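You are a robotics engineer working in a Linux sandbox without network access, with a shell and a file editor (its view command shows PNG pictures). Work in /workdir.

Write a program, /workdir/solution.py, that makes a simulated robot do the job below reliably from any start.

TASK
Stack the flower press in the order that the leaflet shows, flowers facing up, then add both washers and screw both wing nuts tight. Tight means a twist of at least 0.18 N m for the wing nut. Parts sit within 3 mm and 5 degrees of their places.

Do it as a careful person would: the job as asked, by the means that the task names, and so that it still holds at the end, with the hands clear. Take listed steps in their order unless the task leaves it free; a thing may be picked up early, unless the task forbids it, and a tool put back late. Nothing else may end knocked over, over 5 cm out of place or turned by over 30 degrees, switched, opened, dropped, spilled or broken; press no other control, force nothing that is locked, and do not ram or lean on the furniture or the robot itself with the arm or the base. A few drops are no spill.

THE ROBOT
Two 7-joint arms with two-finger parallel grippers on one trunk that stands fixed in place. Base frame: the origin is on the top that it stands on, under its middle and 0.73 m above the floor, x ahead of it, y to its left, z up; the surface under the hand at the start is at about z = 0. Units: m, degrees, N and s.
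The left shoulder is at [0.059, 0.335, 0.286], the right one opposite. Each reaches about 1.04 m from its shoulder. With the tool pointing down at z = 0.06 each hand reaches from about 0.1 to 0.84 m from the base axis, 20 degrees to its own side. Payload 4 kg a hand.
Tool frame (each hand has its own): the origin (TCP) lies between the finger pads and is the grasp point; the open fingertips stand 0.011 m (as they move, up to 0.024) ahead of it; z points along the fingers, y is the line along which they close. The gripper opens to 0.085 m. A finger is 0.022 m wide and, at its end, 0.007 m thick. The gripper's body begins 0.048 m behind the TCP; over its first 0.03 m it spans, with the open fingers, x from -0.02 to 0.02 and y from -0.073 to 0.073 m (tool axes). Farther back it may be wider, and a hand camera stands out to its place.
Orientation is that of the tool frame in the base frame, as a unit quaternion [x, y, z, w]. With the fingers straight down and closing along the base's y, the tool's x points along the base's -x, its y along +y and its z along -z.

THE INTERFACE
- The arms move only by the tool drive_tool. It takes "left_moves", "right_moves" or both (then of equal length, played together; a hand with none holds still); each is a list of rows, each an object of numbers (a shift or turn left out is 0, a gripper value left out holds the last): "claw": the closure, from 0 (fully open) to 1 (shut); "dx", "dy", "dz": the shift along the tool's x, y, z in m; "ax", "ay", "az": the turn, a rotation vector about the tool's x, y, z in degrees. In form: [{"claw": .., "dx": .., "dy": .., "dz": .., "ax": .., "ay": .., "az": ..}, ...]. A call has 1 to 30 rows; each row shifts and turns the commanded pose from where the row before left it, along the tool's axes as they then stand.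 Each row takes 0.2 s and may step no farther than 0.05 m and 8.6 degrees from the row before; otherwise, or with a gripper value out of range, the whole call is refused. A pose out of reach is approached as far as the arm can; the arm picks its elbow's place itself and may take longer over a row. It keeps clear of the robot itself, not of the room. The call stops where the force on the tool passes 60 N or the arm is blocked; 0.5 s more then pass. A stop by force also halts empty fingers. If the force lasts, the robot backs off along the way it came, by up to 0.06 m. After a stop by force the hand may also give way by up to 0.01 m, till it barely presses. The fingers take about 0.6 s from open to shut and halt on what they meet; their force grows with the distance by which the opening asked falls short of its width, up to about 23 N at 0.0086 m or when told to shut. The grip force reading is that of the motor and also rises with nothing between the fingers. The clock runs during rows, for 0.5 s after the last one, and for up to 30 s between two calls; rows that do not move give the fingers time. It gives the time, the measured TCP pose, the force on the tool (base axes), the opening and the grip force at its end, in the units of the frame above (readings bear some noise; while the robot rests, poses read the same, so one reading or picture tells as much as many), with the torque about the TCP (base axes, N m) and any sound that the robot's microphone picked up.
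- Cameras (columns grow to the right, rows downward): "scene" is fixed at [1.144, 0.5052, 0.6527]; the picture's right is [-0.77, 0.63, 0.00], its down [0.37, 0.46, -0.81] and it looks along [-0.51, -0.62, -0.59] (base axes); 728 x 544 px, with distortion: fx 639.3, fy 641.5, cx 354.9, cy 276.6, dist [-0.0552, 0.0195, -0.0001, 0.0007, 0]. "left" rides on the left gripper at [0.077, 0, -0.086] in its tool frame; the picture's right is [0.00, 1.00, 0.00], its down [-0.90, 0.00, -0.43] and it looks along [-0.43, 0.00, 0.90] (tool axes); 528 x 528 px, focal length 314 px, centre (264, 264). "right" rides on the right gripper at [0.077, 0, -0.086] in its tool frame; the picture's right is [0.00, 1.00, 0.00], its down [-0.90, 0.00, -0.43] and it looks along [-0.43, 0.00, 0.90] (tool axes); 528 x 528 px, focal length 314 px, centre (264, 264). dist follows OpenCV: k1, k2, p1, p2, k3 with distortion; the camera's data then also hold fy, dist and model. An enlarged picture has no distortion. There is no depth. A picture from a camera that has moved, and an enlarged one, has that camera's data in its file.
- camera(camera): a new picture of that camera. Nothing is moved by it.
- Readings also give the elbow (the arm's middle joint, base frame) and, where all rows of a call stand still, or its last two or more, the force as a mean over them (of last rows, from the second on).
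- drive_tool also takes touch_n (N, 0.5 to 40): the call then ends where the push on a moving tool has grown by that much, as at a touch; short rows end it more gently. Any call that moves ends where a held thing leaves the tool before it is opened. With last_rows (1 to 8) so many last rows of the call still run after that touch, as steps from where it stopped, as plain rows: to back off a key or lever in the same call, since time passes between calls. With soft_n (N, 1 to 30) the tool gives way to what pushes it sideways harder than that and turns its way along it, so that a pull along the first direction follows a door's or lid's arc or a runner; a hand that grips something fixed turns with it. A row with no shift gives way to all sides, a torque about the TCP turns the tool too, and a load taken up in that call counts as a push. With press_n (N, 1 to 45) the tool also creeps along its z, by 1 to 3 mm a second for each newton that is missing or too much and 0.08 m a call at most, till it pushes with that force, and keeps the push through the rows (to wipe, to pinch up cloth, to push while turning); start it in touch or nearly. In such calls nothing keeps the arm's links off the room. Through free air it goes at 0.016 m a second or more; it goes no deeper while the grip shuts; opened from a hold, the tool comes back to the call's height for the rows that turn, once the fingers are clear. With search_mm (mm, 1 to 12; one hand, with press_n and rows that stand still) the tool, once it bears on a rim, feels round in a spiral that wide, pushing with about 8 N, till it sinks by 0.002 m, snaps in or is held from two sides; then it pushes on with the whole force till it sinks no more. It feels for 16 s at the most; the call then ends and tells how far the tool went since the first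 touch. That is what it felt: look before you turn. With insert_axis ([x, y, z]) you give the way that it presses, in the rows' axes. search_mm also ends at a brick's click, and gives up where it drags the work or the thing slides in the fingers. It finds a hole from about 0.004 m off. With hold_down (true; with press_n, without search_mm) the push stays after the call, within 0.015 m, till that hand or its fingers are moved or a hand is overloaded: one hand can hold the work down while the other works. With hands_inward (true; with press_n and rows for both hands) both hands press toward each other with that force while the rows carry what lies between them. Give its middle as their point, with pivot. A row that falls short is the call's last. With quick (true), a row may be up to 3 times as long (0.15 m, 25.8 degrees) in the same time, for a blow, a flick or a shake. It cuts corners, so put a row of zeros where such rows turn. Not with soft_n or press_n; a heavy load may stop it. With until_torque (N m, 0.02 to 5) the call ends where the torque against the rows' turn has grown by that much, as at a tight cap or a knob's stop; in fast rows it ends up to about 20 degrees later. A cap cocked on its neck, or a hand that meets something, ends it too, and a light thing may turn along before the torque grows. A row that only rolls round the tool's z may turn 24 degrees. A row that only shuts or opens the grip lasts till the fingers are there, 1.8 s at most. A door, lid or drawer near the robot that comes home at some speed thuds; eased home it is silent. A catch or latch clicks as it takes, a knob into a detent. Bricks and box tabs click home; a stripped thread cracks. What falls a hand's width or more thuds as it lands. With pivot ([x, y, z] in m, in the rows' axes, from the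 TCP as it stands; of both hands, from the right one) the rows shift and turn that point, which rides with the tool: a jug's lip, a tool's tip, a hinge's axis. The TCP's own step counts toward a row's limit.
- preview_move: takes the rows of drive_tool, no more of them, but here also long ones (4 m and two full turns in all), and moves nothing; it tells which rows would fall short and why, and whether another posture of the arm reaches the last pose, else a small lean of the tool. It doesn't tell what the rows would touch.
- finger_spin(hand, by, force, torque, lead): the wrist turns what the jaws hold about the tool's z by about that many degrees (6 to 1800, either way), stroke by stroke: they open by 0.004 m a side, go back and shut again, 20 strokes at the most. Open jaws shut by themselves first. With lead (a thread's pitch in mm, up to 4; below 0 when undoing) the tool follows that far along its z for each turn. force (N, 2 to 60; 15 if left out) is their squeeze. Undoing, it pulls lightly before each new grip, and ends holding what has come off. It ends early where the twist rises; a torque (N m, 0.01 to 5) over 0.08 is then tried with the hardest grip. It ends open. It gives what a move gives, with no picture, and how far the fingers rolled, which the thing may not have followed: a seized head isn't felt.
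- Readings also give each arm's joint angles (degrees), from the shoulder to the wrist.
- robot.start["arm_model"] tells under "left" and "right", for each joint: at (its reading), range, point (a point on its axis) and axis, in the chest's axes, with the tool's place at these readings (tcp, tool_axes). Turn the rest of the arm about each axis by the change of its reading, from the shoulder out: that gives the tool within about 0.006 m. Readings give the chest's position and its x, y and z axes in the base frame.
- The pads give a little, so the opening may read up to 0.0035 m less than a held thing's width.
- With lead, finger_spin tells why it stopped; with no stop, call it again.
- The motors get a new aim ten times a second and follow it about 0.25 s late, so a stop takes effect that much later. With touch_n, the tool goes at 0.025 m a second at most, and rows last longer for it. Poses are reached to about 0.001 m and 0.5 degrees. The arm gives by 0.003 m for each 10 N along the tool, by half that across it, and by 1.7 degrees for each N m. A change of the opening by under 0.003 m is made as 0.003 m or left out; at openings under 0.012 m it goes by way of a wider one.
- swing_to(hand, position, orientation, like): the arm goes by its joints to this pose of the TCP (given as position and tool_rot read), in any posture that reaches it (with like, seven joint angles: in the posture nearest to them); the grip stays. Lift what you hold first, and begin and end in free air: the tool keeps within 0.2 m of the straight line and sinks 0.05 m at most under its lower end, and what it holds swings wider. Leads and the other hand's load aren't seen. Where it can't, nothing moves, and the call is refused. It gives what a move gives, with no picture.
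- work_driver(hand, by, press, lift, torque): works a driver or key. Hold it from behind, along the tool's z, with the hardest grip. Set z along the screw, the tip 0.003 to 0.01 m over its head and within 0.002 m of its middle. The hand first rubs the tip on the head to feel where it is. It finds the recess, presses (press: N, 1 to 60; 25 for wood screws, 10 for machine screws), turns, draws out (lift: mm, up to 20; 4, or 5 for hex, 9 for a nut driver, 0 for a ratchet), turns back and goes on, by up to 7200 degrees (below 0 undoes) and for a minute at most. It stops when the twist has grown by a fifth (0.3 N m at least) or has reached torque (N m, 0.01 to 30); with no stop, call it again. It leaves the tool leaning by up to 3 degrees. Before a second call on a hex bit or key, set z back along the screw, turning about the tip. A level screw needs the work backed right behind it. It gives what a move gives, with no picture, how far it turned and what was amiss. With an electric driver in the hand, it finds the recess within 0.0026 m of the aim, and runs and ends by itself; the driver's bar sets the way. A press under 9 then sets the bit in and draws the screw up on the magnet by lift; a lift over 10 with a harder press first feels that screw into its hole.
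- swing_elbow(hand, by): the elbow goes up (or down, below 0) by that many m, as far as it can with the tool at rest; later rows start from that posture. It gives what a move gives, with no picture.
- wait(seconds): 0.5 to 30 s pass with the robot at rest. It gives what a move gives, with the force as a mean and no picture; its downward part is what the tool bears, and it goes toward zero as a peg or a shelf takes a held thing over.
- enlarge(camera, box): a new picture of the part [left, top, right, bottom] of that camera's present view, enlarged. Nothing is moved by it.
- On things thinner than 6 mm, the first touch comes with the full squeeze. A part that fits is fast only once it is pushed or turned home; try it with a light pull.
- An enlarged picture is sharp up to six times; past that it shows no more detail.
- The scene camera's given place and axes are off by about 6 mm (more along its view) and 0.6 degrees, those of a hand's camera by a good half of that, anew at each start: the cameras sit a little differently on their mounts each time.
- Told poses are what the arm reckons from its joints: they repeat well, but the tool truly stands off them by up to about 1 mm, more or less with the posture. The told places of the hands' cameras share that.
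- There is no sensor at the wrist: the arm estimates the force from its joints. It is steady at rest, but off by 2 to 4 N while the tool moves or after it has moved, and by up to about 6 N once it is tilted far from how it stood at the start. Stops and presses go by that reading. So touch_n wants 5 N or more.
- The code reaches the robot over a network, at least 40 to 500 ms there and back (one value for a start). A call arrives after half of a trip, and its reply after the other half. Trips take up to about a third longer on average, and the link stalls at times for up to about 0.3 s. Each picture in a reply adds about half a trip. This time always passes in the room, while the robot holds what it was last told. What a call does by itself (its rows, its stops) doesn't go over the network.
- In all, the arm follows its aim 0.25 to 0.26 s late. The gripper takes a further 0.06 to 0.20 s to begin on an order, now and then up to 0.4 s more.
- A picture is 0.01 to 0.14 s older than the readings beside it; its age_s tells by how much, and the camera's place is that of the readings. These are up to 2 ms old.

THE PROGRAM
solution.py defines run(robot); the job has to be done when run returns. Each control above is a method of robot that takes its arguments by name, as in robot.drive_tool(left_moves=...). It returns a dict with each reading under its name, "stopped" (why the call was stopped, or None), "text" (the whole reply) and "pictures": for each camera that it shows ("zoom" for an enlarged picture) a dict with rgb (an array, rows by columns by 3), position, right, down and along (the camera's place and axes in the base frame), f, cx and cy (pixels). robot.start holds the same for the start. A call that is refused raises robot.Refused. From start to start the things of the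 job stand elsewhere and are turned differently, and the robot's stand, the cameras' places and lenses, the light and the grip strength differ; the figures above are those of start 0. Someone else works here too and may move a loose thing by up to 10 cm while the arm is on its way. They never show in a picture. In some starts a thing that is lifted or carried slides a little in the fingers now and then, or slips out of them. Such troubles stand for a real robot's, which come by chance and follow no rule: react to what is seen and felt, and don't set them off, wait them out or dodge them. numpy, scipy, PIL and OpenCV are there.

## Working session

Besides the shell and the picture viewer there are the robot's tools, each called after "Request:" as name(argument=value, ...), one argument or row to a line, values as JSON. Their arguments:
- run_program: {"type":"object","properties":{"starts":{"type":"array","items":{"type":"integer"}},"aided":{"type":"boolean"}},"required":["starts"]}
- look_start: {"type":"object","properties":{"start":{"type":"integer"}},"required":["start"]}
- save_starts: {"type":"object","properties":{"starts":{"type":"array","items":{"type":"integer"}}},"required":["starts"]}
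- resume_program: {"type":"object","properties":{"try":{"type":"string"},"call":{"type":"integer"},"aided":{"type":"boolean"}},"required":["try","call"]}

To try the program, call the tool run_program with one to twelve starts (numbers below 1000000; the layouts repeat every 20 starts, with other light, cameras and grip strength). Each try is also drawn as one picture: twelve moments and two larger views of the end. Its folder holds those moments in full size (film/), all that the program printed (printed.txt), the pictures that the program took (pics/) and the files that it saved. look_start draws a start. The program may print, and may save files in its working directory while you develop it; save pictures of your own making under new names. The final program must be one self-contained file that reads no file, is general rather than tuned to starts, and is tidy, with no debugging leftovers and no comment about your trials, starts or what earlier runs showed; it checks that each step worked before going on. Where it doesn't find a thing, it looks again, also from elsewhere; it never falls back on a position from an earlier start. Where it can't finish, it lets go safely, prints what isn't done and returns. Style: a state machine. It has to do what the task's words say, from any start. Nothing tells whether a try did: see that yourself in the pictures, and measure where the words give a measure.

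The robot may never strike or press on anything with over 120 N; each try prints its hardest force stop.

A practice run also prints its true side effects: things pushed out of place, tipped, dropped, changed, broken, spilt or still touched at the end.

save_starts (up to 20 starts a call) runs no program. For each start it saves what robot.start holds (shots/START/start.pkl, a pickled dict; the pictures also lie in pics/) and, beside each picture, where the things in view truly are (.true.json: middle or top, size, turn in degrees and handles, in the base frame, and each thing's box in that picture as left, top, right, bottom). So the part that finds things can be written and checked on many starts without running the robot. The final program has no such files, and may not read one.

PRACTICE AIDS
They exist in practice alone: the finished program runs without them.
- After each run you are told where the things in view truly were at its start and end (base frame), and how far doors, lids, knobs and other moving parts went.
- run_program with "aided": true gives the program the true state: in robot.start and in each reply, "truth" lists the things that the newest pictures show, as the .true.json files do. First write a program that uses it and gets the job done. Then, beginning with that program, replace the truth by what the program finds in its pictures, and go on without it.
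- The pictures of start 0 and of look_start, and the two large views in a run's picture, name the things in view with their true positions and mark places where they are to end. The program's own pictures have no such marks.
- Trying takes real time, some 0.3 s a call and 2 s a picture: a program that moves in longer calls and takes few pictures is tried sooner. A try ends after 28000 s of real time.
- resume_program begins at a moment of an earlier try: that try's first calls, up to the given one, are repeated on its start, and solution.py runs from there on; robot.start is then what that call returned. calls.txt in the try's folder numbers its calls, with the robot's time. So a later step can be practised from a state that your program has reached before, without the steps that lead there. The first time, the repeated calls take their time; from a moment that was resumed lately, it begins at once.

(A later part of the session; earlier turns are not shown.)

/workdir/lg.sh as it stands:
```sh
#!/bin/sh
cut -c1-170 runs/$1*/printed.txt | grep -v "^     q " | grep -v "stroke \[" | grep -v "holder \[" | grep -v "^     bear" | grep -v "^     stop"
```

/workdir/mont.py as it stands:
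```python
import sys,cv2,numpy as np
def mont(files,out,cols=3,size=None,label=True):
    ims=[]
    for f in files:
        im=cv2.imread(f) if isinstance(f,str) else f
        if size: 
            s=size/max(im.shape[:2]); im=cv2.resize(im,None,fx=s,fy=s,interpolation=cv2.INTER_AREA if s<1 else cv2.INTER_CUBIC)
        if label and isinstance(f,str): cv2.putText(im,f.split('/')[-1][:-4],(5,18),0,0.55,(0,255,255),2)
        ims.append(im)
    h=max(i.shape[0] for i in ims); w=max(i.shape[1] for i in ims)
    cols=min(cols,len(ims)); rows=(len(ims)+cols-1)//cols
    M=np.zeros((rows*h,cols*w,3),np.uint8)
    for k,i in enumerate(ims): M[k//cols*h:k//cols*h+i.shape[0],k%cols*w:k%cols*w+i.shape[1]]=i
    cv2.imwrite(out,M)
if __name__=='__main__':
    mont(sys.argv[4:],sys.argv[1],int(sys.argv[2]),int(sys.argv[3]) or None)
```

```bash
cd /workdir; for d in runs/050_* runs/051_*; do r=$(basename $d); echo "== $r"; ./lg.sh $r | grep -E "^     nut \[|wedged|> (shift|lift)_nut" | cut -c1-125 ; done
```

```text
== 050_start1001
     nut [ 0.579 -0.121  0.013] 123.33 121.327 0.158 0.914
     wedged r p [ 574.8 -123.6   36.9] [38.8  0.1] err [0.  0.3 0.5] F [2.6, -0.6, 0.8] w 0.0128  
     nut [ 0.561 -0.134  0.017] 16.866 1.111 0.009 0.946
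> lift_nut ('nut', 1) t 523.9 n 389 cpu 87
     nut [0.434 0.093 0.008] 95.413 89.153 0.28 0.904
     wedged r p [429.3  93.   36.6] [-175.     0.2] err [-0.4  0.2 -0.2] F [-1.1, -0.5, -0.4] w 0.0027  
     nut [0.411 0.092 0.017] 4.806 1.276 0.004 1.0
> lift_nut ('nut', -1) t 830.3 n 575 cpu 121
== 050_start1010
     nut [0.29  0.021 0.014] 84.677 89.352 -0.314 0.942
     wedged r p [285.1  22.6  40.6] [-4.9  0.1] err [0.4 1.5 3.5] F [1.5, 2.1, 3.8] w 0.0128  
     nut [0.257 0.036 0.013] -117.334 120.919 -0.011 0.951
     wedged r p [261.6  33.3  37.2] [-27.7   0.3] err [-0.2 -0.1  0.1] F [0.2, 1.4, -2.2] w 0.0337  
     nut [0.254 0.037 0.014] -118.37 119.759 -0.013 1.0
     wedged r p [258.7  34.   37.3] [-28.7  -0.1] err [-0.5 -0.3  0.3] F [0.4, 1.3, -2.0] w 0.0337  
     nut [0.253 0.037 0.013] -118.861 119.9 -0.013 1.0
     wedged r p [258.2  34.2  36.5] [-29.7  -0.1] err [-0.2  0.4 -0.3] F [0.4, 1.6, -1.4] w 0.0337  
     nut [0.256 0.038 0.013] -114.701 90.871 0.297 0.981
     wedged r p [260.7  35.9  36.9] [-24.2  -0. ] err [-0.2  0.2 -0.1] F [0.3, -0.4, -2.3] w 0.0029  
     nut [0.276 0.029 0.017] 155.931 0.337 -0.006 0.914
> lift_nut ('nut', 1) t 588.0 n 427 cpu 87
     nut [ 0.427 -0.064  0.013] -164.995 90.627 0.3 0.935
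     wedged l p [429.2 -68.1  37.7] [-74.6   0.1] err [0.6 0.4 0.5] F [-0.4, 1.7, 2.4] w 0.0128  
     nut [ 0.431 -0.083  0.017] 95.316 0.773 -0.005 0.796
> lift_nut ('nut', -1) t 927.7 n 609 cpu 125
== 050_start1012
     nut [0.315 0.089 0.013] -141.621 89.789 -0.287 0.936
     wedged r p [315.6  87.3  39.2] [128.4   0.5] err [-0.2 -0.2 -0.4] F [1.0, -0.9, -0.2] w 0.0  
     nut [0.299 0.104 0.013] -94.023 120.603 -0.015 0.896
     wedged r p [304.9 103.6  37.6] [175.5  -0.1] err [ 0.6 -0.2 -0.3] F [-0.3, 0.1, -2.0] w 0.0334  
     nut [0.302 0.102 0.013] -94.068 89.106 -0.301 0.962
     wedged r p [306.4 101.4  37.4] [176.4   0.2] err [-0.3 -0.1  0.1] F [1.1, -1.3, -0.3] w 0.0027  
     nut [0.327 0.101 0.017] 178.58 1.148 0.015 0.888
> lift_nut ('nut', 1) t 560.0 n 396 cpu 81
     nut [ 0.442 -0.016  0.013] 87.96 89.055 0.298 0.863
> shift_nut ('nut', -1) t 830.8 n 543 cpu 106
     nut [0.354 0.053 0.014] 73.765 90.354 0.276 0.962
     wedged r p [349.3  55.4  37.8] [-16.2   0.3] err [-0.2 -0.1  0.2] F [-0.9, -1.3, 0.7] w 0.0129  
     nut [0.338 0.06  0.017] 139.741 1.161 -0.013 0.957
> lift_nut ('nut', -1) t 870.6 n 571 cpu 111
== 050_start1014
     nut [0.296 0.    0.012] 133.701 89.159 -0.293 0.981
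     wedged r p [292.6  -3.5  37.1] [43.9 -0.1] err [-0.7 -0.2 -0.4] F [-0.8, -0.5, -0.1] w 0.0029  
     nut [ 0.278 -0.018  0.017] 44.19 0.544 0.007 0.9
     nut [ 0.278 -0.018  0.017] 44.248 0.424 0.005 0.951
> lift_nut ('nut', 1) t 587.2 n 410 cpu 78
     nut [ 0.555 -0.105  0.011] -99.656 88.869 -0.284 0.943
> shift_nut ('nut', -1) t 946.9 n 599 cpu 106
     nut [ 0.615 -0.002  0.013] 171.672 90.476 -0.316 0.926
     wedged l p [614.   -7.5  38. ] [-98.8  -0.3] err [0.2 0.1 0.5] F [1.0, 2.1, -0.7] w 0.0092  
     nut [0.612 0.004 0.013] -101.03 90.367 -0.43 1.0
     wedged l p [617.7   3.6  38.3] [-11.3   0.4] err [0.7 0.4 1.3] F [0.8, 1.2, -0.6] w 0.0128  
     nut [0.629 0.002 0.017] 175.069 1.448 -0.003 0.796
> lift_nut ('nut', -1) t 1011.7 n 640 cpu 114
== 050_start1019
     nut [0.403 0.188 0.011] 15.52 90.786 0.29 1.0
> shift_nut ('nut', 1) t 417.5 n 329 cpu 61
     nut [0.416 0.119 0.014] 13.863 89.463 0.307 0.926
     wedged l p [414.9 124.2  37.6] [-76.7   0.3] err [-0.3  0.1  0.3] F [0.8, 0.8, 0.0] w 0.0129  
     nut [0.413 0.134 0.017] 86.941 0.976 -0.01 0.958
> lift_nut ('nut', 1) t 458.3 n 357 cpu 69
     nut [ 0.461 -0.182  0.014] 169.078 89.16 -0.343 0.933
     wedged r p [ 460.1 -187.8   37.9] [79.4  0.1] err [ 0.  -0.1  1.1] F [-2.8, -1.1, 2.3] w 0.0129  
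     nut [ 0.458 -0.2    0.017] 116.307 1.051 0.012 0.98
> lift_nut ('nut', -1) t 778.6 n 518 cpu 104
== 050_start1020
     nut [ 0.597 -0.051  0.013] 138.937 90.321 0.24 0.972
> shift_nut ('nut', 1) t 484.2 n 340 cpu 63
     nut [ 0.617 -0.023  0.013] 139.349 89.688 0.311 0.888
     wedged r p [614.1 -26.5  38. ] [49.   0.3] err [0.2 0.4 0.9] F [0.8, -0.3, 2.6] w 0.0128  
     nut [ 0.605 -0.035  0.017] 24.27 0.679 0.01 0.958
> lift_nut ('nut', 1) t 535.1 n 368 cpu 72
     nut [ 0.554 -0.179  0.012] -101.986 90.692 -0.281 0.981
> shift_nut ('nut', -1) t 850.6 n 526 cpu 100
     nut [ 0.562 -0.059  0.017] 25.571 0.627 0.011 0.96
> lift_nut ('nut', -1) t 871.4 n 540 cpu 102
== 050_start1022
     nut [ 0.47  -0.002  0.012] 45.015 91.645 0.304 0.902
     wedged l p [468.6   1.6  40.1] [-44.7   0. ] err [-0.1  0.  -0.3] F [1.5, -1.0, 1.4] w 0.0  
     nut [ 0.485 -0.025  0.012] -7.469 120.461 -0.007 0.99
     wedged l p [486.3 -19.7  37.1] [-97.9   0. ] err [-0.4 -0.4  0.2] F [1.5, -2.0, 0.5] w 0.0336  
     nut [ 0.488 -0.022  0.012] -8.522 87.401 -0.343 0.933
     wedged l p [488.6 -16.5  37.5] [-97.3  -0. ] err [-0.2  0.   0.6] F [1.4, -0.1, 1.7] w 0.0129  
     nut [ 0.489 -0.004  0.017] 104.809 0.868 -0.011 0.926
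> lift_nut ('nut', 1) t 534.5 n 405 cpu 81
     nut [ 0.478 -0.253  0.013] -24.695 90.745 0.296 0.926
     wedged r p [ 480.3 -248.2   37.1] [65.8 -0.1] err [ 0.1  0.7 -0. ] F [0.4, -0.1, -0.9] w 0.0027  
     nut [ 0.489 -0.228  0.017] 66.678 0.674 0.007 0.942
> lift_nut ('nut', -1) t 841.1 n 571 cpu 116
== 050_start1033
     nut [0.326 0.055 0.012] 15.092 88.903 0.399 0.711
     wedged r p [325.8  60.3  37.7] [104.5  -0. ] err [0.5 0.7 0.5] F [0.0, -1.0, 3.6] w 0.0129  
     nut [0.323 0.075 0.017] 60.982 1.817 0.022 0.96
> lift_nut ('nut', 1) t 523.5 n 366 cpu 66
     nut [ 0.384 -0.08   0.012] -35.018 90.914 0.302 0.922
> shift_nut ('nut', 1) t 566.9 n 389 cpu 71
     nut [ 0.465 -0.145  0.013] 148.753 118.732 0.06 0.845
     wedged r p [ 462.6 -148.7   36.9] [60.7  0.2] err [ 0.2  0.3 -0.1] F [2.5, -1.9, -0.2] w 0.0336  
     nut [ 0.466 -0.143  0.013] 148.356 118.563 0.075 0.8
     wedged r p [ 463.9 -147.2   36.7] [60.7  0.2] err [0.1 0.2 0.2] F [2.7, 0.8, -0.6] w 0.0336  
     nut [ 0.462 -0.145  0.011] 149.573 86.789 -0.37 0.755
> shift_nut ('nut', 1) t 629.6 n 435 cpu 85
     nut [ 0.439 -0.198  0.017] 94.911 0.937 0.009 0.96
> lift_nut ('nut', 1) t 651.3 n 451 cpu 89
     nut [0.443 0.073 0.017] 147.501 1.754 -0.019 0.94
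> lift_nut ('nut', 1) t 733.8 n 489 cpu 101
     nut [ 0.439 -0.178  0.017] 157.429 0.977 -0.009 1.0
> lift_nut ('nut', -1) t 1044.2 n 616 cpu 127
     nut [ 0.471 -0.261  0.017] 173.486 0.991 -0.007 0.865
> lift_nut ('nut', -1) t 1096.6 n 640 cpu 134
     nut [ 0.469 -0.262  0.017] 135.473 0.547 0.009 0.87
> lift_nut ('nut', -1) t 1156.4 n 665 cpu 147
== 051_start1043
     nut [ 0.536 -0.159  0.014] -20.929 90.991 0.3 0.971
     wedged r p [ 537.6 -154.    37.1] [69.6 -0.2] err [0.1 0.2 0. ] F [-2.7, -3.0, -0.7] w 0.013  
     nut [ 0.541 -0.145  0.017] 52.722 1.061 0.008 0.842
> lift_nut ('nut', 1) t 459.8 n 364 cpu 60
     nut [ 0.595 -0.046  0.011] -165.566 91.102 -0.278 0.738
> shift_nut ('nut', -1) t 726.3 n 498 cpu 83
     nut [0.561 0.003 0.017] 150.738 1.02 -0.013 0.971
> lift_nut ('nut', -1) t 746.4 n 512 cpu 87
== 051_start1044
     nut [0.448 0.154 0.012] -111.491 90.975 -0.296 0.961
     wedged r p [453.1 152.1  37.9] [-21.9   0.2] err [0.2 0.2 0.8] F [-0.1, 0.3, 1.0] w 0.0127  
     nut [0.466 0.148 0.017] -0.46 0.974 0.016 0.892
> lift_nut ('nut', 1) t 463.8 n 367 cpu 59
     nut [0.644 0.035 0.01 ] 110.393 87.062 0.353 0.942
     wedged l p [639.7  32.6  36.8] [19.1 -0. ] err [ 0.3 -0.1  1.5] F [-0.1, 0.4, 0.7] w 0.0127  
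     nut [0.657 0.038 0.011] 99.349 88.853 0.295 0.943
     wedged l p [652.1  36.8  37.1] [ 8.8 -0.1] err [ 0.3 -0.6  1. ] F [-1.0, -1.7, -2.2] w 0.0127  
     nut [0.638 0.036 0.017] 171.023 0.82 -0.007 0.926
> lift_nut ('nut', -1) t 835.1 n 588 cpu 93
== 051_start1045
     nut [0.465 0.176 0.012] 21.724 87.879 0.337 0.962
     wedged l p [463.3 181.3  37.2] [-68.7   0.2] err [0.1 0.2 0. ] F [0.6, -0.3, 0.8] w 0.0129  
     nut [0.459 0.193 0.017] 91.386 0.959 -0.015 0.957
> lift_nut ('nut', 1) t 562.7 n 354 cpu 54
     nut [ 0.58  -0.105  0.012] -123.234 91.851 -0.303 0.902
> shift_nut ('nut', -1) t 939.5 n 511 cpu 79
     nut [ 0.487 -0.127  0.014] -110.122 90.191 -0.323 0.971
     wedged l p [ 491.7 -129.    37.5] [-20.5  -0.1] err [-0.3 -0.   0.5] F [-0.3, -0.3, 0.6] w 0.0028  
     nut [ 0.508 -0.135  0.017] 159.968 0.383 -0.003 0.953
> lift_nut ('nut', -1) t 987.3 n 539 cpu 86
== 051_start1046
     nut [0.238 0.003 0.012] 172.593 90.32 -0.312 0.99
> shift_nut ('nut', 1) t 465.9 n 366 cpu 58
     nut [0.309 0.012 0.014] 173.327 89.953 -0.308 0.963
     wedged r p [308.6   7.1  37.6] [83.4 -0.1] err [-0.3  0.   0.5] F [0.1, 0.0, 1.0] w 0.0128  
     nut [ 0.31  -0.006  0.017] 92.795 1.177 0.013 0.844
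> lift_nut ('nut', 1) t 500.9 n 394 cpu 63
     nut [ 0.477 -0.091  0.013] -87.395 87.873 0.281 0.955
> shift_nut ('nut', -1) t 774.1 n 533 cpu 86
     nut [ 0.478 -0.122  0.011] -73.083 87.195 0.328 0.87
     wedged r p [ 482.8 -120.6   37.7] [16.1 -0. ] err [0.7 0.2 0.4] F [0.9, -1.1, 2.5] w 0.0128  
     nut [ 0.495 -0.118  0.017] 166.574 0.899 -0.01 0.98
> lift_nut ('nut', -1) t 818.0 n 563 cpu 92
== 051_start1047
     nut [ 0.551 -0.004  0.012] 19.816 89.655 0.298 0.99
> shift_nut ('nut', 1) t 516.9 n 382 cpu 54
     nut [0.522 0.026 0.012] 19.571 89.257 0.31 0.944
     wedged l p [520.6  30.3  38.7] [-70.7   0.5] err [ 0.2 -0.1  0.7] F [-0.1, -0.6, 0.4] w 0.0163  
     nut [0.521 0.02  0.013] -12.501 89.507 0.301 0.943
     wedged l p [521.7  25.6  36.9] [-102.7    0. ] err [ 0.1 -0.1  0. ] F [-0.9, 0.4, 0.2] w 0.0029  
     nut [0.526 0.049 0.017] 79.118 0.695 -0.005 0.936
> lift_nut ('nut', 1) t 576.2 n 422 cpu 64
     nut [0.491 0.185 0.014] 72.95 90.017 0.295 0.981
> shift_nut ('nut', -1) t 859.5 n 545 cpu 84
     nut [0.46  0.063 0.017] 113.811 1.059 -0.007 0.99
> lift_nut ('nut', -1) t 882.6 n 560 cpu 86
== 051_start1048
     nut [0.553 0.134 0.013] -158.422 90.172 -0.318 0.922
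     wedged l p [554.4 127.   40.1] [-68.7   0.1] err [ 0.  -1.1  1.4] F [-2.4, -2.1, 3.5] w 0.0128  
     nut [0.56  0.115 0.017] 153.125 1.154 -0.015 0.96
> lift_nut ('nut', 1) t 494.7 n 370 cpu 60
     nut [ 0.575 -0.099  0.012] -86.279 90.723 -0.29 0.922
     wedged l p [580.9 -98.8  38.6] [ 3.6 -0.2] err [0.4 0.  1.1] F [2.3, -1.5, 2.9] w 0.0128  
     nut [ 0.594 -0.096  0.017] 34.526 1.034 0.009 0.97
> lift_nut ('nut', 1) t 562.5 n 415 cpu 79
     nut [0.58  0.085 0.017] 18.54 1.23 0.004 0.991
> lift_nut ('nut', -1) t 848.1 n 534 cpu 99
== 051_start1049
     nut [0.44  0.177 0.012] 106.183 90.851 0.304 0.951
     wedged l p [435.4 175.   36.4] [-163.7    0. ] err [ 0.4  0.1 -0.2] F [-0.3, 2.1, -0.2] w 0.0027  
     nut [0.413 0.168 0.017] 16.068 1.151 -0.004 0.895
     nut [0.412 0.168 0.017] 15.787 1.019 -0.005 0.942
> lift_nut ('nut', 1) t 533.2 n 365 cpu 59
     nut [0.414 0.17  0.017] 14.829 0.363 0.002 0.934
> lift_nut ('nut', 1) t 572.0 n 386 cpu 65
     nut [ 0.518 -0.066  0.013] 132.836 125.717 0.091 0.907
     wedged r p [513.2 -69.6  38.3] [46.8  0.2] err [-1.   1.   1.6] F [-0.4, -0.8, 4.9] w 0.0153  
     nut [ 0.522 -0.063  0.009] 105.752 87.418 0.317 0.86
     wedged r p [517.3 -64.3  38.5] [14.9  0.1] err [-0.2  0.2  1.2] F [1.9, 1.4, 3.0] w 0.0129  
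     nut [ 0.533 -0.062  0.01 ] 96.198 87.95 0.312 0.886
     wedged r p [527.  -61.8  37.1] [ 6.  -0.2] err [-0.8  0.   0.1] F [2.2, 0.1, -0.7] w 0.0129  
     nut [ 0.52  -0.062  0.017] 164.034 1.279 -0.012 0.96
> lift_nut ('nut', -1) t 921.2 n 586 cpu 96
== 051_start1051
     nut [0.382 0.057 0.013] 6.705 90.123 0.314 0.853
     wedged r p [381.1  61.9  33. ] [96.6  0.2] err [0.2 0.2 0.4] F [0.0, 1.5, -1.4] w 0.0029  
     nut [0.379 0.081 0.017] 95.972 0.362 0.006 0.943
> lift_nut ('nut', 1) t 614.3 n 372 cpu 58
     nut [0.531 0.017 0.013] 98.272 89.491 0.328 0.962
> shift_nut ('nut', -1) t 925.0 n 500 cpu 81
     nut [ 0.439 -0.133  0.017] 141.503 7.772 0.135 0.971
> lift_nut ('nut', -1) t 950.9 n 516 cpu 84
     nut [ 0.468 -0.153  0.017] 6.567 0.576 0.008 0.889
> lift_nut ('nut', -1) t 978.0 n 533 cpu 88
== 051_start1055
     nut [0.341 0.092 0.013] 132.661 88.94 0.253 0.954
> shift_nut ('nut', 1) t 491.8 n 373 cpu 67
     nut [0.381 0.091 0.013] 133.099 89.573 0.325 0.944
     wedged r p [376.1  87.6  36.7] [43.   0.4] err [ 0.   0.  -0.1] F [0.6, -0.6, 0.6] w 0.0129  
     nut [0.368 0.08  0.017] 23.151 0.723 0.003 0.96
> lift_nut ('nut', 1) t 532.9 n 403 cpu 72
     nut [ 0.546 -0.07   0.013] 59.44 89.44 -0.308 0.894
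     wedged r p [541.5 -67.6  37.3] [-30.4  -0.3] err [-0.4 -0.2 -0.2] F [0.6, 0.2, 0.5] w 0.0129  
     nut [ 0.53  -0.061  0.017] 169.283 1.297 -0.01 0.93
> lift_nut ('nut', -1) t 823.3 n 577 cpu 97
== 051_start1057
     nut [ 0.249 -0.013  0.014] -43.036 89.212 0.327 0.872
     wedged r p [252.4  -8.9  37.1] [47.   0.1] err [0.1 0.4 0.1] F [1.4, 0.7, 0.7] w 0.0128  
     nut [0.261 0.    0.017] 26.765 0.925 0.005 0.881
> lift_nut ('nut', 1) t 539.0 n 362 cpu 59
     nut [0.6   0.009 0.013] -11.57 90.433 -0.297 0.981
     wedged l p [601.3  13.3  37.3] [78.4  0.1] err [0.5 0.3 0.8] F [0.9, 1.2, 1.0] w 0.0128  
     nut [0.602 0.028 0.017] 109.588 1.377 0.015 0.98
> lift_nut ('nut', -1) t 1133.5 n 619 cpu 145
== 051_start1058
     nut [0.443 0.055 0.012] -10.901 89.226 0.316 0.917
     wedged l p [444.   59.9  37.5] [-101.3   -0.1] err [-0.2  0.3  0.4] F [-0.3, 1.1, 2.6] w 0.0128  
     nut [0.448 0.072 0.017] 68.052 1.696 -0.002 0.792
> lift_nut ('nut', 1) t 1044.5 n 532 cpu 292
     nut [ 0.465 -0.185  0.011] -63.095 87.884 -0.363 0.923
> shift_nut ('nut', -1) t 1351.8 n 665 cpu 318
     nut [ 0.575 -0.126  0.011] -62.396 90.552 -0.289 0.981
     wedged r p [ 580.3 -123.7   36.5] [27.8 -0.2] err [-0.4  0.7 -0.5] F [-1.4, 0.1, -0.3] w 0.0029  
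     nut [ 0.597 -0.114  0.017] 28.706 1.175 0.001 0.942
> lift_nut ('nut', -1) t 1402.8 n 695 cpu 329
```

```bash
cd /workdir; ls dev; sed -n 44,46p dev/p1_geometry.py; grep -n "def fingertip_reach" -A6 dev/p*.py; cat emb.sh; wc -l dev/e*.py; tail -n 60 dev/e9.py
```

```text
_emb.py
base.py
cheap.py
dbg.py
e1.py
e2.py
e3.py
e4.py
e5.py
e6.py
e7.py
e8.py
e9.py
ed.py
geo.py
lib.py
p1_geometry.py
p2_vision.py
p3_parts.py
p4_arm.py
p5_job.py
WING_OUTLINE = 0.001 * np.array([(6.7, 1.5), (9.2, 2.2), (16.5, 10.5), (16.9, 12.0), (16.2, 16.0),
                                 (14.9, 17.9), (13.0, 18.6), (9.7, 18.0), (8.6, 16.8), (5.2, 9.0)])
LEAFLET_SIZE = (0.420, 0.3035)
dev/p1_geometry.py:128:def fingertip_reach(opening):
dev/p1_geometry.py-129-    """How far the fingertips stand ahead of the TCP; they swing forward as they close."""
dev/p1_geometry.py-130-    return float(np.interp(opening, [0.0, 0.017, 0.034, 0.055, 0.07, 0.085],
dev/p1_geometry.py-131-                           [0.0240, 0.0238, 0.0227, 0.0196, 0.0160, 0.0110]))
dev/p1_geometry.py-132-
dev/p1_geometry.py-133-
#!/bin/bash
# emb.sh pickle -> dev/_emb.py
python - "$1" <<'P'
import sys,base64,zlib
b=base64.b64encode(zlib.compress(open(sys.argv[1],'rb').read())).decode()
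open('/workdir/dev/_emb.py','w').write("import base64,zlib\nopen('emb.pkl','wb').write(zlib.decompress(base64.b64decode('%s')))\n"%b)
print(len(b))
P
   25 dev/e1.py
   33 dev/e2.py
   35 dev/e3.py
   15 dev/e4.py
   49 dev/e5.py
   37 dev/e6.py
   20 dev/e7.py
   16 dev/e8.py
   26 dev/e9.py
    3 dev/ed.py
  259 total
def timed(job,tag,f):
    t,c=time.time(),job.robot.clock; r=f(); print('## %s sim %.1f real %.0f'%(tag,job.robot.clock-c,time.time()-t),flush=True); return r
def experiment(job):
    job.robot.clock=573.1
    timed(job,'wait',lambda:job.robot.wait(seconds=2))
    arm=job.arm
    nut=timed(job,'look',job.sight_nut_on_bolt)
    poses=timed(job,'plan',lambda:job.plan_stroke(nut))
    for _ in range(2):
        timed(job,'grip',lambda:job.grip_hub(poses[0]))
        timed(job,'roll',lambda:arm.play(arm.rows_advance(0.008)+arm.rows_roll(poses[0][3]-poses[-1][3]))); note(stroke_text(arm))
        timed(job,'leave',lambda:job.leave_nut(poses[0]))
    timed(job,'up',lambda:arm.move(raised(poses[0],NUT_VIEW_Z)))
    def spin(n):
        arm=job.arm
        nut=job.sight_nut_on_bolt(); wings=bearing(nut[:3,0])
        plan=job.choose(job.stroke_plans(arm,(wings,wings+180),[0.0]))
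        ps=spin_poses(nut,plan.poses[0][3],n); plan.poses[0]=raised(ps[0],NUT_VIEW_Z); plan.opening=0.0
        timed(job,'go',lambda:job.go(plan))
        timed(job,'spin',lambda:arm.play(arm.rows_to(*ps))); note(stroke_text(arm)); rep(arm)
        timed(job,'off',lambda:arm.play(arm.rows_to(raised(ps[-1],NUT_VIEW_Z))+arm.rows_open(NUT_OPENING)+arm.rows_to(raised(pinch(job.bolt,0,0,ps[0][3]),NUT_VIEW_Z)))); note(stroke_text(arm))
        job.sight_nut_on_bolt()
    spin(4)
    timed(job,'hold',job.hold_press)
    timed(job,'wait held',lambda:job.robot.wait(seconds=2))
    spin(6)
```

```bash
cd /workdir; ls runs/052_start2001*; sed -n 378,400p runs/052_start2001*/calls.txt; cat /tmp/l.py; cat dev/cheap.py; cat dev/e5.py
```

```text
calls.txt
film
film.png
pics
printed.txt
solution.py
378 708.5 s enlarge
379 710.8 s drive_tool
380 711.3 s camera
381 720.6 s drive_tool
382 721.1 s camera
383 725.5 s enlarge
384 729.8 s drive_tool
385 731.1 s drive_tool
386 732.3 s drive_tool
387 734.0 s drive_tool
388 737.6 s drive_tool
389 738.8 s drive_tool
390 740.1 s drive_tool
391 741.8 s drive_tool
392 743.4 s drive_tool
393 744.7 s drive_tool
394 747.8 s drive_tool
395 748.3 s camera
396 753.6 s enlarge
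397 762.5 s drive_tool
398 767.0 s drive_tool
399 767.5 s camera
400 771.7 s enlarge
exec(open('dev/lib.py').read())
run=sys.argv[1]; a,b=int(sys.argv[2]),int(sys.argv[3])
T={int(l.split()[0]):l.split()[1] for l in open(f'runs/{run}/calls.txt') if l.split() and l.split()[0].isdigit()}
C=calls_of(run)
for n in range(a,b+1):
    if n in C and C[n] in('camera','enlarge'):
        f=pic_of(run,n); d=json.load(open(f[:-4]+'.json'))
        v=View(load(f)); c=v.told
        cam=rigid(Rotation.from_matrix(np.array([[0,1,0],[-.903,0,-.43],[-.43,0,.903]]).T).as_matrix(),(0.077,0,-0.086))
        print(n,T[n],os.path.basename(f),pose_of(c@invert(cam)).round(3) if C[n]=='camera' else '')
class Cheap(Job):
    def start_nut(self):
        arm,load=self.arm,self.arm.load
        zoom=arm.look_closely(nut_middle(arm.frame@load.frame),0.02)
        self.update_load(zoom,*find_held_nut(zoom,load.frame))
        note('CHEAP level',lean_to_level(load.frame),load.frame[:3,3]*1000,'stroke',self.best(self.stroke_plans(arm,range(0,360,10)))[1],'hold',self.best(self.holding_plans())[1])
        if abs(lean_to_level(load.frame)) > 5 or abs(load.frame[0, 3]) > 0.006: return self.put_down
        plans=[Plan(arm,[raised(p,CARRY_Z),p],0.03) for x in (-0.3,-0.2,-0.1,0,0.1,0.2,0.3) for y in (-0.2,) for az in range(0,360,45) for l in (0,25) for p in [np.array([*apply(self.room.board,(x,y,0))[:2],0.05,az,l])]]
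        plan=self.go(self.choose(plans)); arm.move(plan.poses[1]); self.gone.append(plan.poses[1]); arm.release(0.03,CARRY_Z)
        self.room.post_radius,self.room.post_top=WING_RADIUS,self.seat+NUT_HEIGHT
        return self.step_done()
    def small_parts_in(self,*a):
        return [p for p in Job.small_parts_in(self,*a) if all(gap(p.centre,g)>0.05 for g in self.gone) or board_margin(self.room.board,p.centre)>0]
def run(robot):
    job=Cheap(Counted(robot)); job.gone=[]; job.run(job.next_step)
def truth(robot):
    for t in robot.last.get('truth',[]):
        if ('nut' in t['name'] and t['centre'][2]>0.04) or 'base' in t['name']: print('    ',{k:v for k,v in t.items() if k not in('box','size')})
def stand(job,nut):
    def lying_grip(nut,turn):
        return pose_with((0.008*(1 if turn==0 else -1),0,fingertip_reach(0.034)),at_height(apply(nut,WING_TIP*UP),BOARD_Z+0.0012),bearing(nut[:3,2])+turn)
    options=[(turn/1000,NUT_OPENING,arm,[lying_grip(nut,turn),raised(lying_grip(nut,turn),CARRY_Z)],turn) for arm in job.arms for turn in (0,180)]
    arm,(grip,hover),turn=job.choose(options)
    job.call_on(arm)
    arm.open_to(NUT_OPENING); arm.travel(hover)
    nut=job.sight_nut(arm,arm.look(),nut[:3,3])
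    grip=lying_grip(nut,turn)
    arm.move(moved(grip,0.016*UP)); arm.move(grip,touch_n=5); rep(arm,'down')
    arm._play([{'claw':1-w/0.085} for w in (0.034,0.030,0.026,0.022,0.018)]); rep(arm,'18'); arm.move(moved(grip,0.005*UP)); arm.open_to(0); rep(arm,'shut')
    arm.open_to(0.017); arm.open_to(NUT_OPENING); rep(arm,'open')
    arm.move(hover)
    return arm,job.sight_nut(arm,arm.look(),nut[:3,3])
def lift(job,arm,nut):
    az=arm.pose[3]
    grip=pose_with((0,0,fingertip_reach(0.013)),at_height(nut[:3,3],BOARD_Z+0.003),az+wrap(bearing(nut[:3,0])-az,180))
    arm.open_to(0.028)
    arm.close_in(grip,(0.024,0.0)); arm.open_to(0); rep(arm,'gripped')
    job.load=Load('nut',arm,invert(arm.frame)@nut,nut)
    arm.move(moved(grip, 0.01 * UP), stride=0.005)
def run(robot):
    robot=Counted(robot); job=restore(robot,'emb.pkl')
    arm,nut=stand(job,job.nuts.pop(0))
    for k in range(3):
        while tilt_of(nut)>20: arm,nut=stand(job,nut)
        lift(job,arm,nut)
        try: job.start_nut(); break
        except Setback as e:
            rep(arm,'LOST'); print(arm.reading['stopped'], arm.reading.get('sound'), arm.reading['text'][-400:])
            arm.open_to(NUT_OPENING); arm.move(raised(arm.pose,0.16)); v=arm.look(); 
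            T=[t for t in robot.last['truth'] if 'nut' in t['name']]; print(T)
            nut=job.sight_nut(arm,v,min(T,key=lambda t:gap(t['centre'],arm.pose))['centre'])
    view=job.view; del job.view
    print('CALL',robot.n); dump(job,'job%d.pkl'%robot.n)
    def zoom(): arm.look_closely(view, apply(view.tool @ job.load.frame, 0.004 * UP), 0.022); truth(robot)
    zoom()
    arm.move(moved(job.aim,-0.008*UP),touch_n=5); rep(arm,'touch'); zoom()
    arm._play([{}]*4,press_n=6); rep(arm,'press'); zoom()
    for k in range(3):
        arm.aim=arm.frame
        arm.roll(180,step=15,press_n=6); rep(arm,'rolled'); zoom()
        arm.aim=arm.frame
        arm.open_to(NUT_OPENING); rep(arm,'open'); zoom()
        arm.roll(-180); arm.open_to(0); rep(arm,'shut')
    print('CALL',robot.n); dump(job,'job%d.pkl'%robot.n)
```

```bash
cd /workdir; python3 mont.py /tmp/m.png 2 728 shots/1/pics/000_scene.png shots/18/pics/000_scene.png shots/7/pics/000_scene.png shots/10/pics/000_scene.png
```

```text
(no output)
```

View /tmp/m.png

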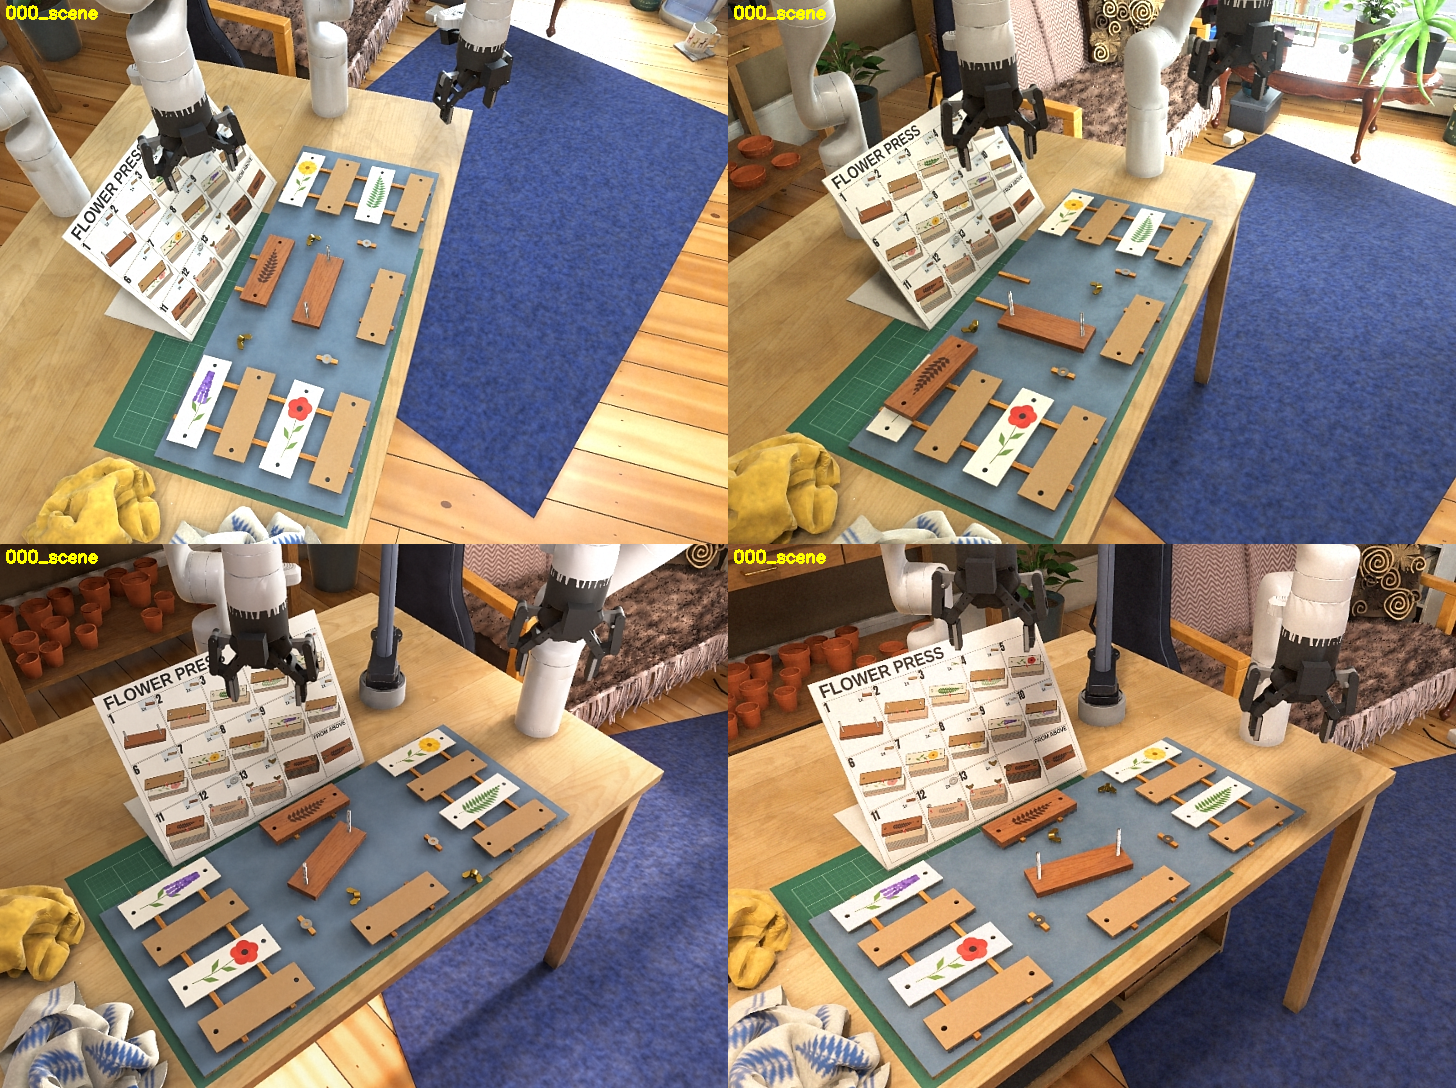

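```bash
cd /workdir; for d in runs/050_* runs/051_*; do awk '/^> /{s=$2} s=="take_nut"&&/^     stop/{print substr($0,1,260)} /wedged/{print substr($0,1,60), $NF}' $d/printed.txt | grep -A1 "stop" | grep -v "^--"; done; grep -n "def outline_scores" -A28 dev/p2_vision.py; grep -n "class Patch" -A28 dev/p2_vision.py; grep -n "def board_margin" -A6 dev/p*.py; grep -n "def settle" -A10 dev/p*.py
```

```text
     stop l p [ 438.7 -133.6   37.5] [-38.3   0.2] err [-0.5  0.1  2.7] F [1.0, -0.9, 2.3] w 0.0275 stopped in row 1 (left hand): the force on the tool changed by as much as was asked; the c 
143:def outline_scores(view, outline, frame, size, pitch, yaws=(0.0,)):
144-    """Slide an outline over a region of the frame's xy plane; scores are about 1 where edges bear it out.
145-
146-    Gives the region's patch and, for each place in it, the best score and the yaw that gave it.
147-    """
148-    eye = apply(invert(frame), view.frame[:3, 3])
149-    half = int(np.linalg.norm(cast_flat(outline[0], eye), axis=1).max() / pitch) + 2
150-    patch = Patch(view, frame, np.add(size, 2 * half * pitch), pitch)
151-    fields = edge_directions(patch)
152-    best, best_yaw = np.zeros((2, *patch.seen.shape), np.float32)
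153-    for yaw in yaws:
154-        flat, ahead = (cast_flat(apply(level_frame(0 * UP, yaw), points), eye) / pitch
155-                       for points in (outline[0], outline[0] + 1e-4 * outline[2]))
156-        tx, ty = unit(ahead - flat).T
157-        score = 0.0
158-        for field, weights in zip(fields, (ty * ty - tx * tx, -2 * tx * ty)):
159-            kernel = np.zeros((2 * half + 1, 2 * half + 1), np.float32)
160-            for corner in itertools.product((0, 1), repeat=2):
161-                cells = np.floor(flat).astype(int) + corner
162-                np.add.at(kernel, tuple((cells + half).T[::-1]), weights * np.prod(1 - np.abs(flat - cells), axis=1))
163-            score = score + cv2.filter2D(field, -1, kernel / len(flat))
164-        best_yaw[score > best] = yaw + bearing(frame[:3, 0])
165-        best = np.maximum(best, score)
166-    return patch, best * (np.abs(patch.x) <= size[0] / 2) * (np.abs(patch.y) <= size[1] / 2), best_yaw
167-
168-
169-def seek(view, outline, guess, radius, pitch):
170-    """The place, level with a guess and near it, where an outline fits best, and its score."""
171-    patch, score, _ = outline_scores(view, outline, level_frame(guess, 0.0), (2 * radius, 2 * radius), pitch)
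67:class Patch:
68-    """A picture redrawn to scale on a rectangle in the xy plane of a frame."""
69-
70-    def __init__(self, view, frame, size, pitch):
71-        self.frame, self.pitch = frame, pitch
72-        counts = [int(round(s / pitch / 2)) for s in size]
73-        self.x, self.y = np.meshgrid(*[np.arange(-n, n + 1) * pitch for n in counts])
74-        self.points = apply(frame, np.stack([self.x, self.y, 0 * self.x], -1))
75-        self.rgb, self.seen = view.sample(view.project(self.points))
76-
77-    def colour(self, where=True):
78-        chosen = self.seen & where
79-        return np.median(self.rgb[chosen], axis=0) if chosen.any() else np.zeros(3)
80-
81-
82-def log_colour(rgb):
83-    return np.log(rgb + 12.0)
84-
85-
86-def shifted(image, dx, dy):
87-    """The image as seen from a place dx, dy pixels farther on."""
88-    return cv2.warpAffine(image, np.float32([[1, 0, -dx], [0, 1, -dy]]), image.shape[1::-1])
89-
90-
91-def best_peaks(score, floor, spacing, most):
92-    """Rows and columns of the highest separate peaks of a score map."""
93-    score = score.copy()
94-    for _ in range(most):
95-        row, column = np.unravel_index(np.argmax(score), score.shape)
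dev/p3_parts.py:20:def board_margin(board, points):
dev/p3_parts.py-21-    """How far inside the board's edge points lie, as seen from above."""
dev/p3_parts.py-22-    return (np.divide(BOARD_SIZE, 2) - np.abs(apply(invert(board), points)[..., :2])).min(-1)
dev/p3_parts.py-23-
dev/p3_parts.py-24-
dev/p3_parts.py-25-def board_colour_in(view, board):
dev/p3_parts.py-26-    """The board's colour in a picture; the colours of the parts are judged against it."""
dev/p2_vision.py:44:    def settle(self, frame, z, tolerance):
dev/p2_vision.py-45-        """One picture tells little of distance: a fitted frame that is near an expected height is put at it."""
dev/p2_vision.py-46-        return rigid(frame[:3, :3], self.at_level(frame[:3, 3], z)) if abs(frame[2, 3] - z) < tolerance else frame
dev/p2_vision.py-47-
dev/p2_vision.py-48-    def without(self, *bodies):
dev/p2_vision.py-49-        """The same picture, but searches leave out what lies behind the convex bodies with these corners."""
dev/p2_vision.py-50-        view = copy.copy(self)
dev/p2_vision.py-51-        view.clear = self.clear.copy()
dev/p2_vision.py-52-        for corners in bodies:
dev/p2_vision.py-53-            outline = np.clip(self.project(corners), -2e4, 2e4).astype(np.int32)
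dev/p2_vision.py-54-            cv2.fillConvexPoly(view.clear, cv2.convexHull(outline), 0.0)
```

```bash
cd /workdir; grep -n -B12 "wedged r p \[315.6" runs/050_start1012*/printed.txt | cut -c1-220; grep -n -B12 "wedged r p \[381.1" runs/051_start1051*/printed.txt | cut -c1-220; for d in runs/050_* runs/051_*; do grep -A1 "> lift_nut" $d/printed.txt | grep grasp | sed 's/.*p \[\([^]]*\)\].*/\1/' | awk '{printf "%s ", $3}'; done; echo;  for d in runs/050_* runs/051_*; do grep -A1 "> lift_washer" $d/printed.txt | grep grasp | sed 's/.*p \[\([^]]*\)\].*/\1/' | awk '{printf "%s ", $3}'; done
```

```text
294-     q r [45, 53, -58, 50, 43, 94, -40] swivel 48 [ 1.1  1.5 -0.9] [-0.   0.2  0. ]
295-     stock nut 314,91,15.2 y-134 t119 s0.55 | nut 443,-15,17.0 y104 t0 s0.48
296-> take_nut ('nut', 1) t 475.9 n 348 cpu 64
297-     plan right [  0.318   0.087   0.116 136.      0.   ] 1.231
298-     q r [21, 61, -75, 92, 61, 76, 30] swivel 62 [-0.8 -0.   0. ] [-0.1  0.  -0. ]
299-     stock nut 315,90,15.2 y-142 t119 s0.70
300-     nut [0.315 0.089 0.013] -141.621 89.789 -0.287 0.936
301-     plan right [  0.318   0.085   0.116 128.442   0.   ] 1.395
302-     q r [-84, 36, -82, 74, 36, 99, 10] swivel 52 [ 0.4 -0.9 -0. ] [-0.1  0.1  0. ]
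303-     q r [27, 49, -55, 92, 44, 63, 35] swivel 40 [-0.9  0.2 -0.7] [ 0.3  0.  -0.2]
304-> stand_nut ('nut', 1) t 505.9 n 357 cpu 69
305-     stop r p [315.8  87.5  39.6] [128.4   0.6] err [-2.1  1.9  2.5] F [1.1, -1.7, 0.5] w 0.016 stopped in row 1 (right hand): the held thing left the tool; the commanded pose is now the 
306:     wedged r p [315.6  87.3  39.2] [128.4   0.5] err [-0.2 -0.2 -0.4] F [1.0, -0.9, -0.2] w 0.0  
293-     plan right [ 0.322  0.138  0.258 46.     0.   ] 0.699
294-     q r [40, 39, -40, 69, 24, 81, -32] [ 0.3  1.2 -1.9] [-0.2  0.   0.2]
295-     stock nut 383,57,15.2 y-6 t119 s0.66 | nut 533,19,15.2 y90 t119 s0.52
296-> take_nut ('nut', 1) t 573.4 n 350 cpu 53
297-     plan right [  0.383   0.057   0.116 339.      0.   ] -0.105
298-     q r [37, 40, -21, 90, 16, 53, -84] [-0.5  0.3  0.4] [ 0.2 -0.5  0.1]
299-     stock nut 383,56,14.7 y2 t90 s0.64
300-     nut [0.382 0.057 0.013] 6.705 90.123 0.314 0.853
301-     plan right [ 0.381  0.062  0.116 96.745  0.   ] 1.07
302-     q r [23, 48, -50, 89, 41, 62, 14] [-0.4 -0.3  0.5] [-0.2 -0.  -0.1]
303-> stand_nut ('nut', 1) t 590.2 n 357 cpu 56
304-     stop r p [380.9  61.7  32.6] [96.6  0.1] err [-0.6 -0.1 -4.7] F [-0.1, 1.0, -1.3] w 0.0183 stopped in row 1 (right hand): the held thing left the tool; the commanded pose is now the 
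305:     wedged r p [381.1  61.9  33. ] [96.6  0.2] err [0.2 0.2 0.4] F [0.0, 1.5, -1.4] w 0.0029  
35.6 34.6 34.9 34.9 34.9 34.7 34.7 34.2 34.3 35.3 34.2 34.6 35.2 35.2 34.6 35. 35. 35. 34.6 35.1 35. 36.3 33.9 34.7 35. 36.1 35.2 34.7 34.7 34.9 34.5 34.9 35.1 41.8 34.3 36.2 35. 38.9 34.8 34.4 35.1 34.9 35.3 35.3 34.2 
35.3 35.5 35. 35. 34.7 36.1 34.9 34.9 35.5 35.6 35.5 35.5 35.9 35.4 35.2 35.2 34.9 34.8 34.9 34.8 34.8 35.1 35.7 35.5 36. 34.8 35.2 35.4 34.2 35.8 35.4 35.5 35.1 35.4 35.6 35.4 35.4 35.5 35.6 
```

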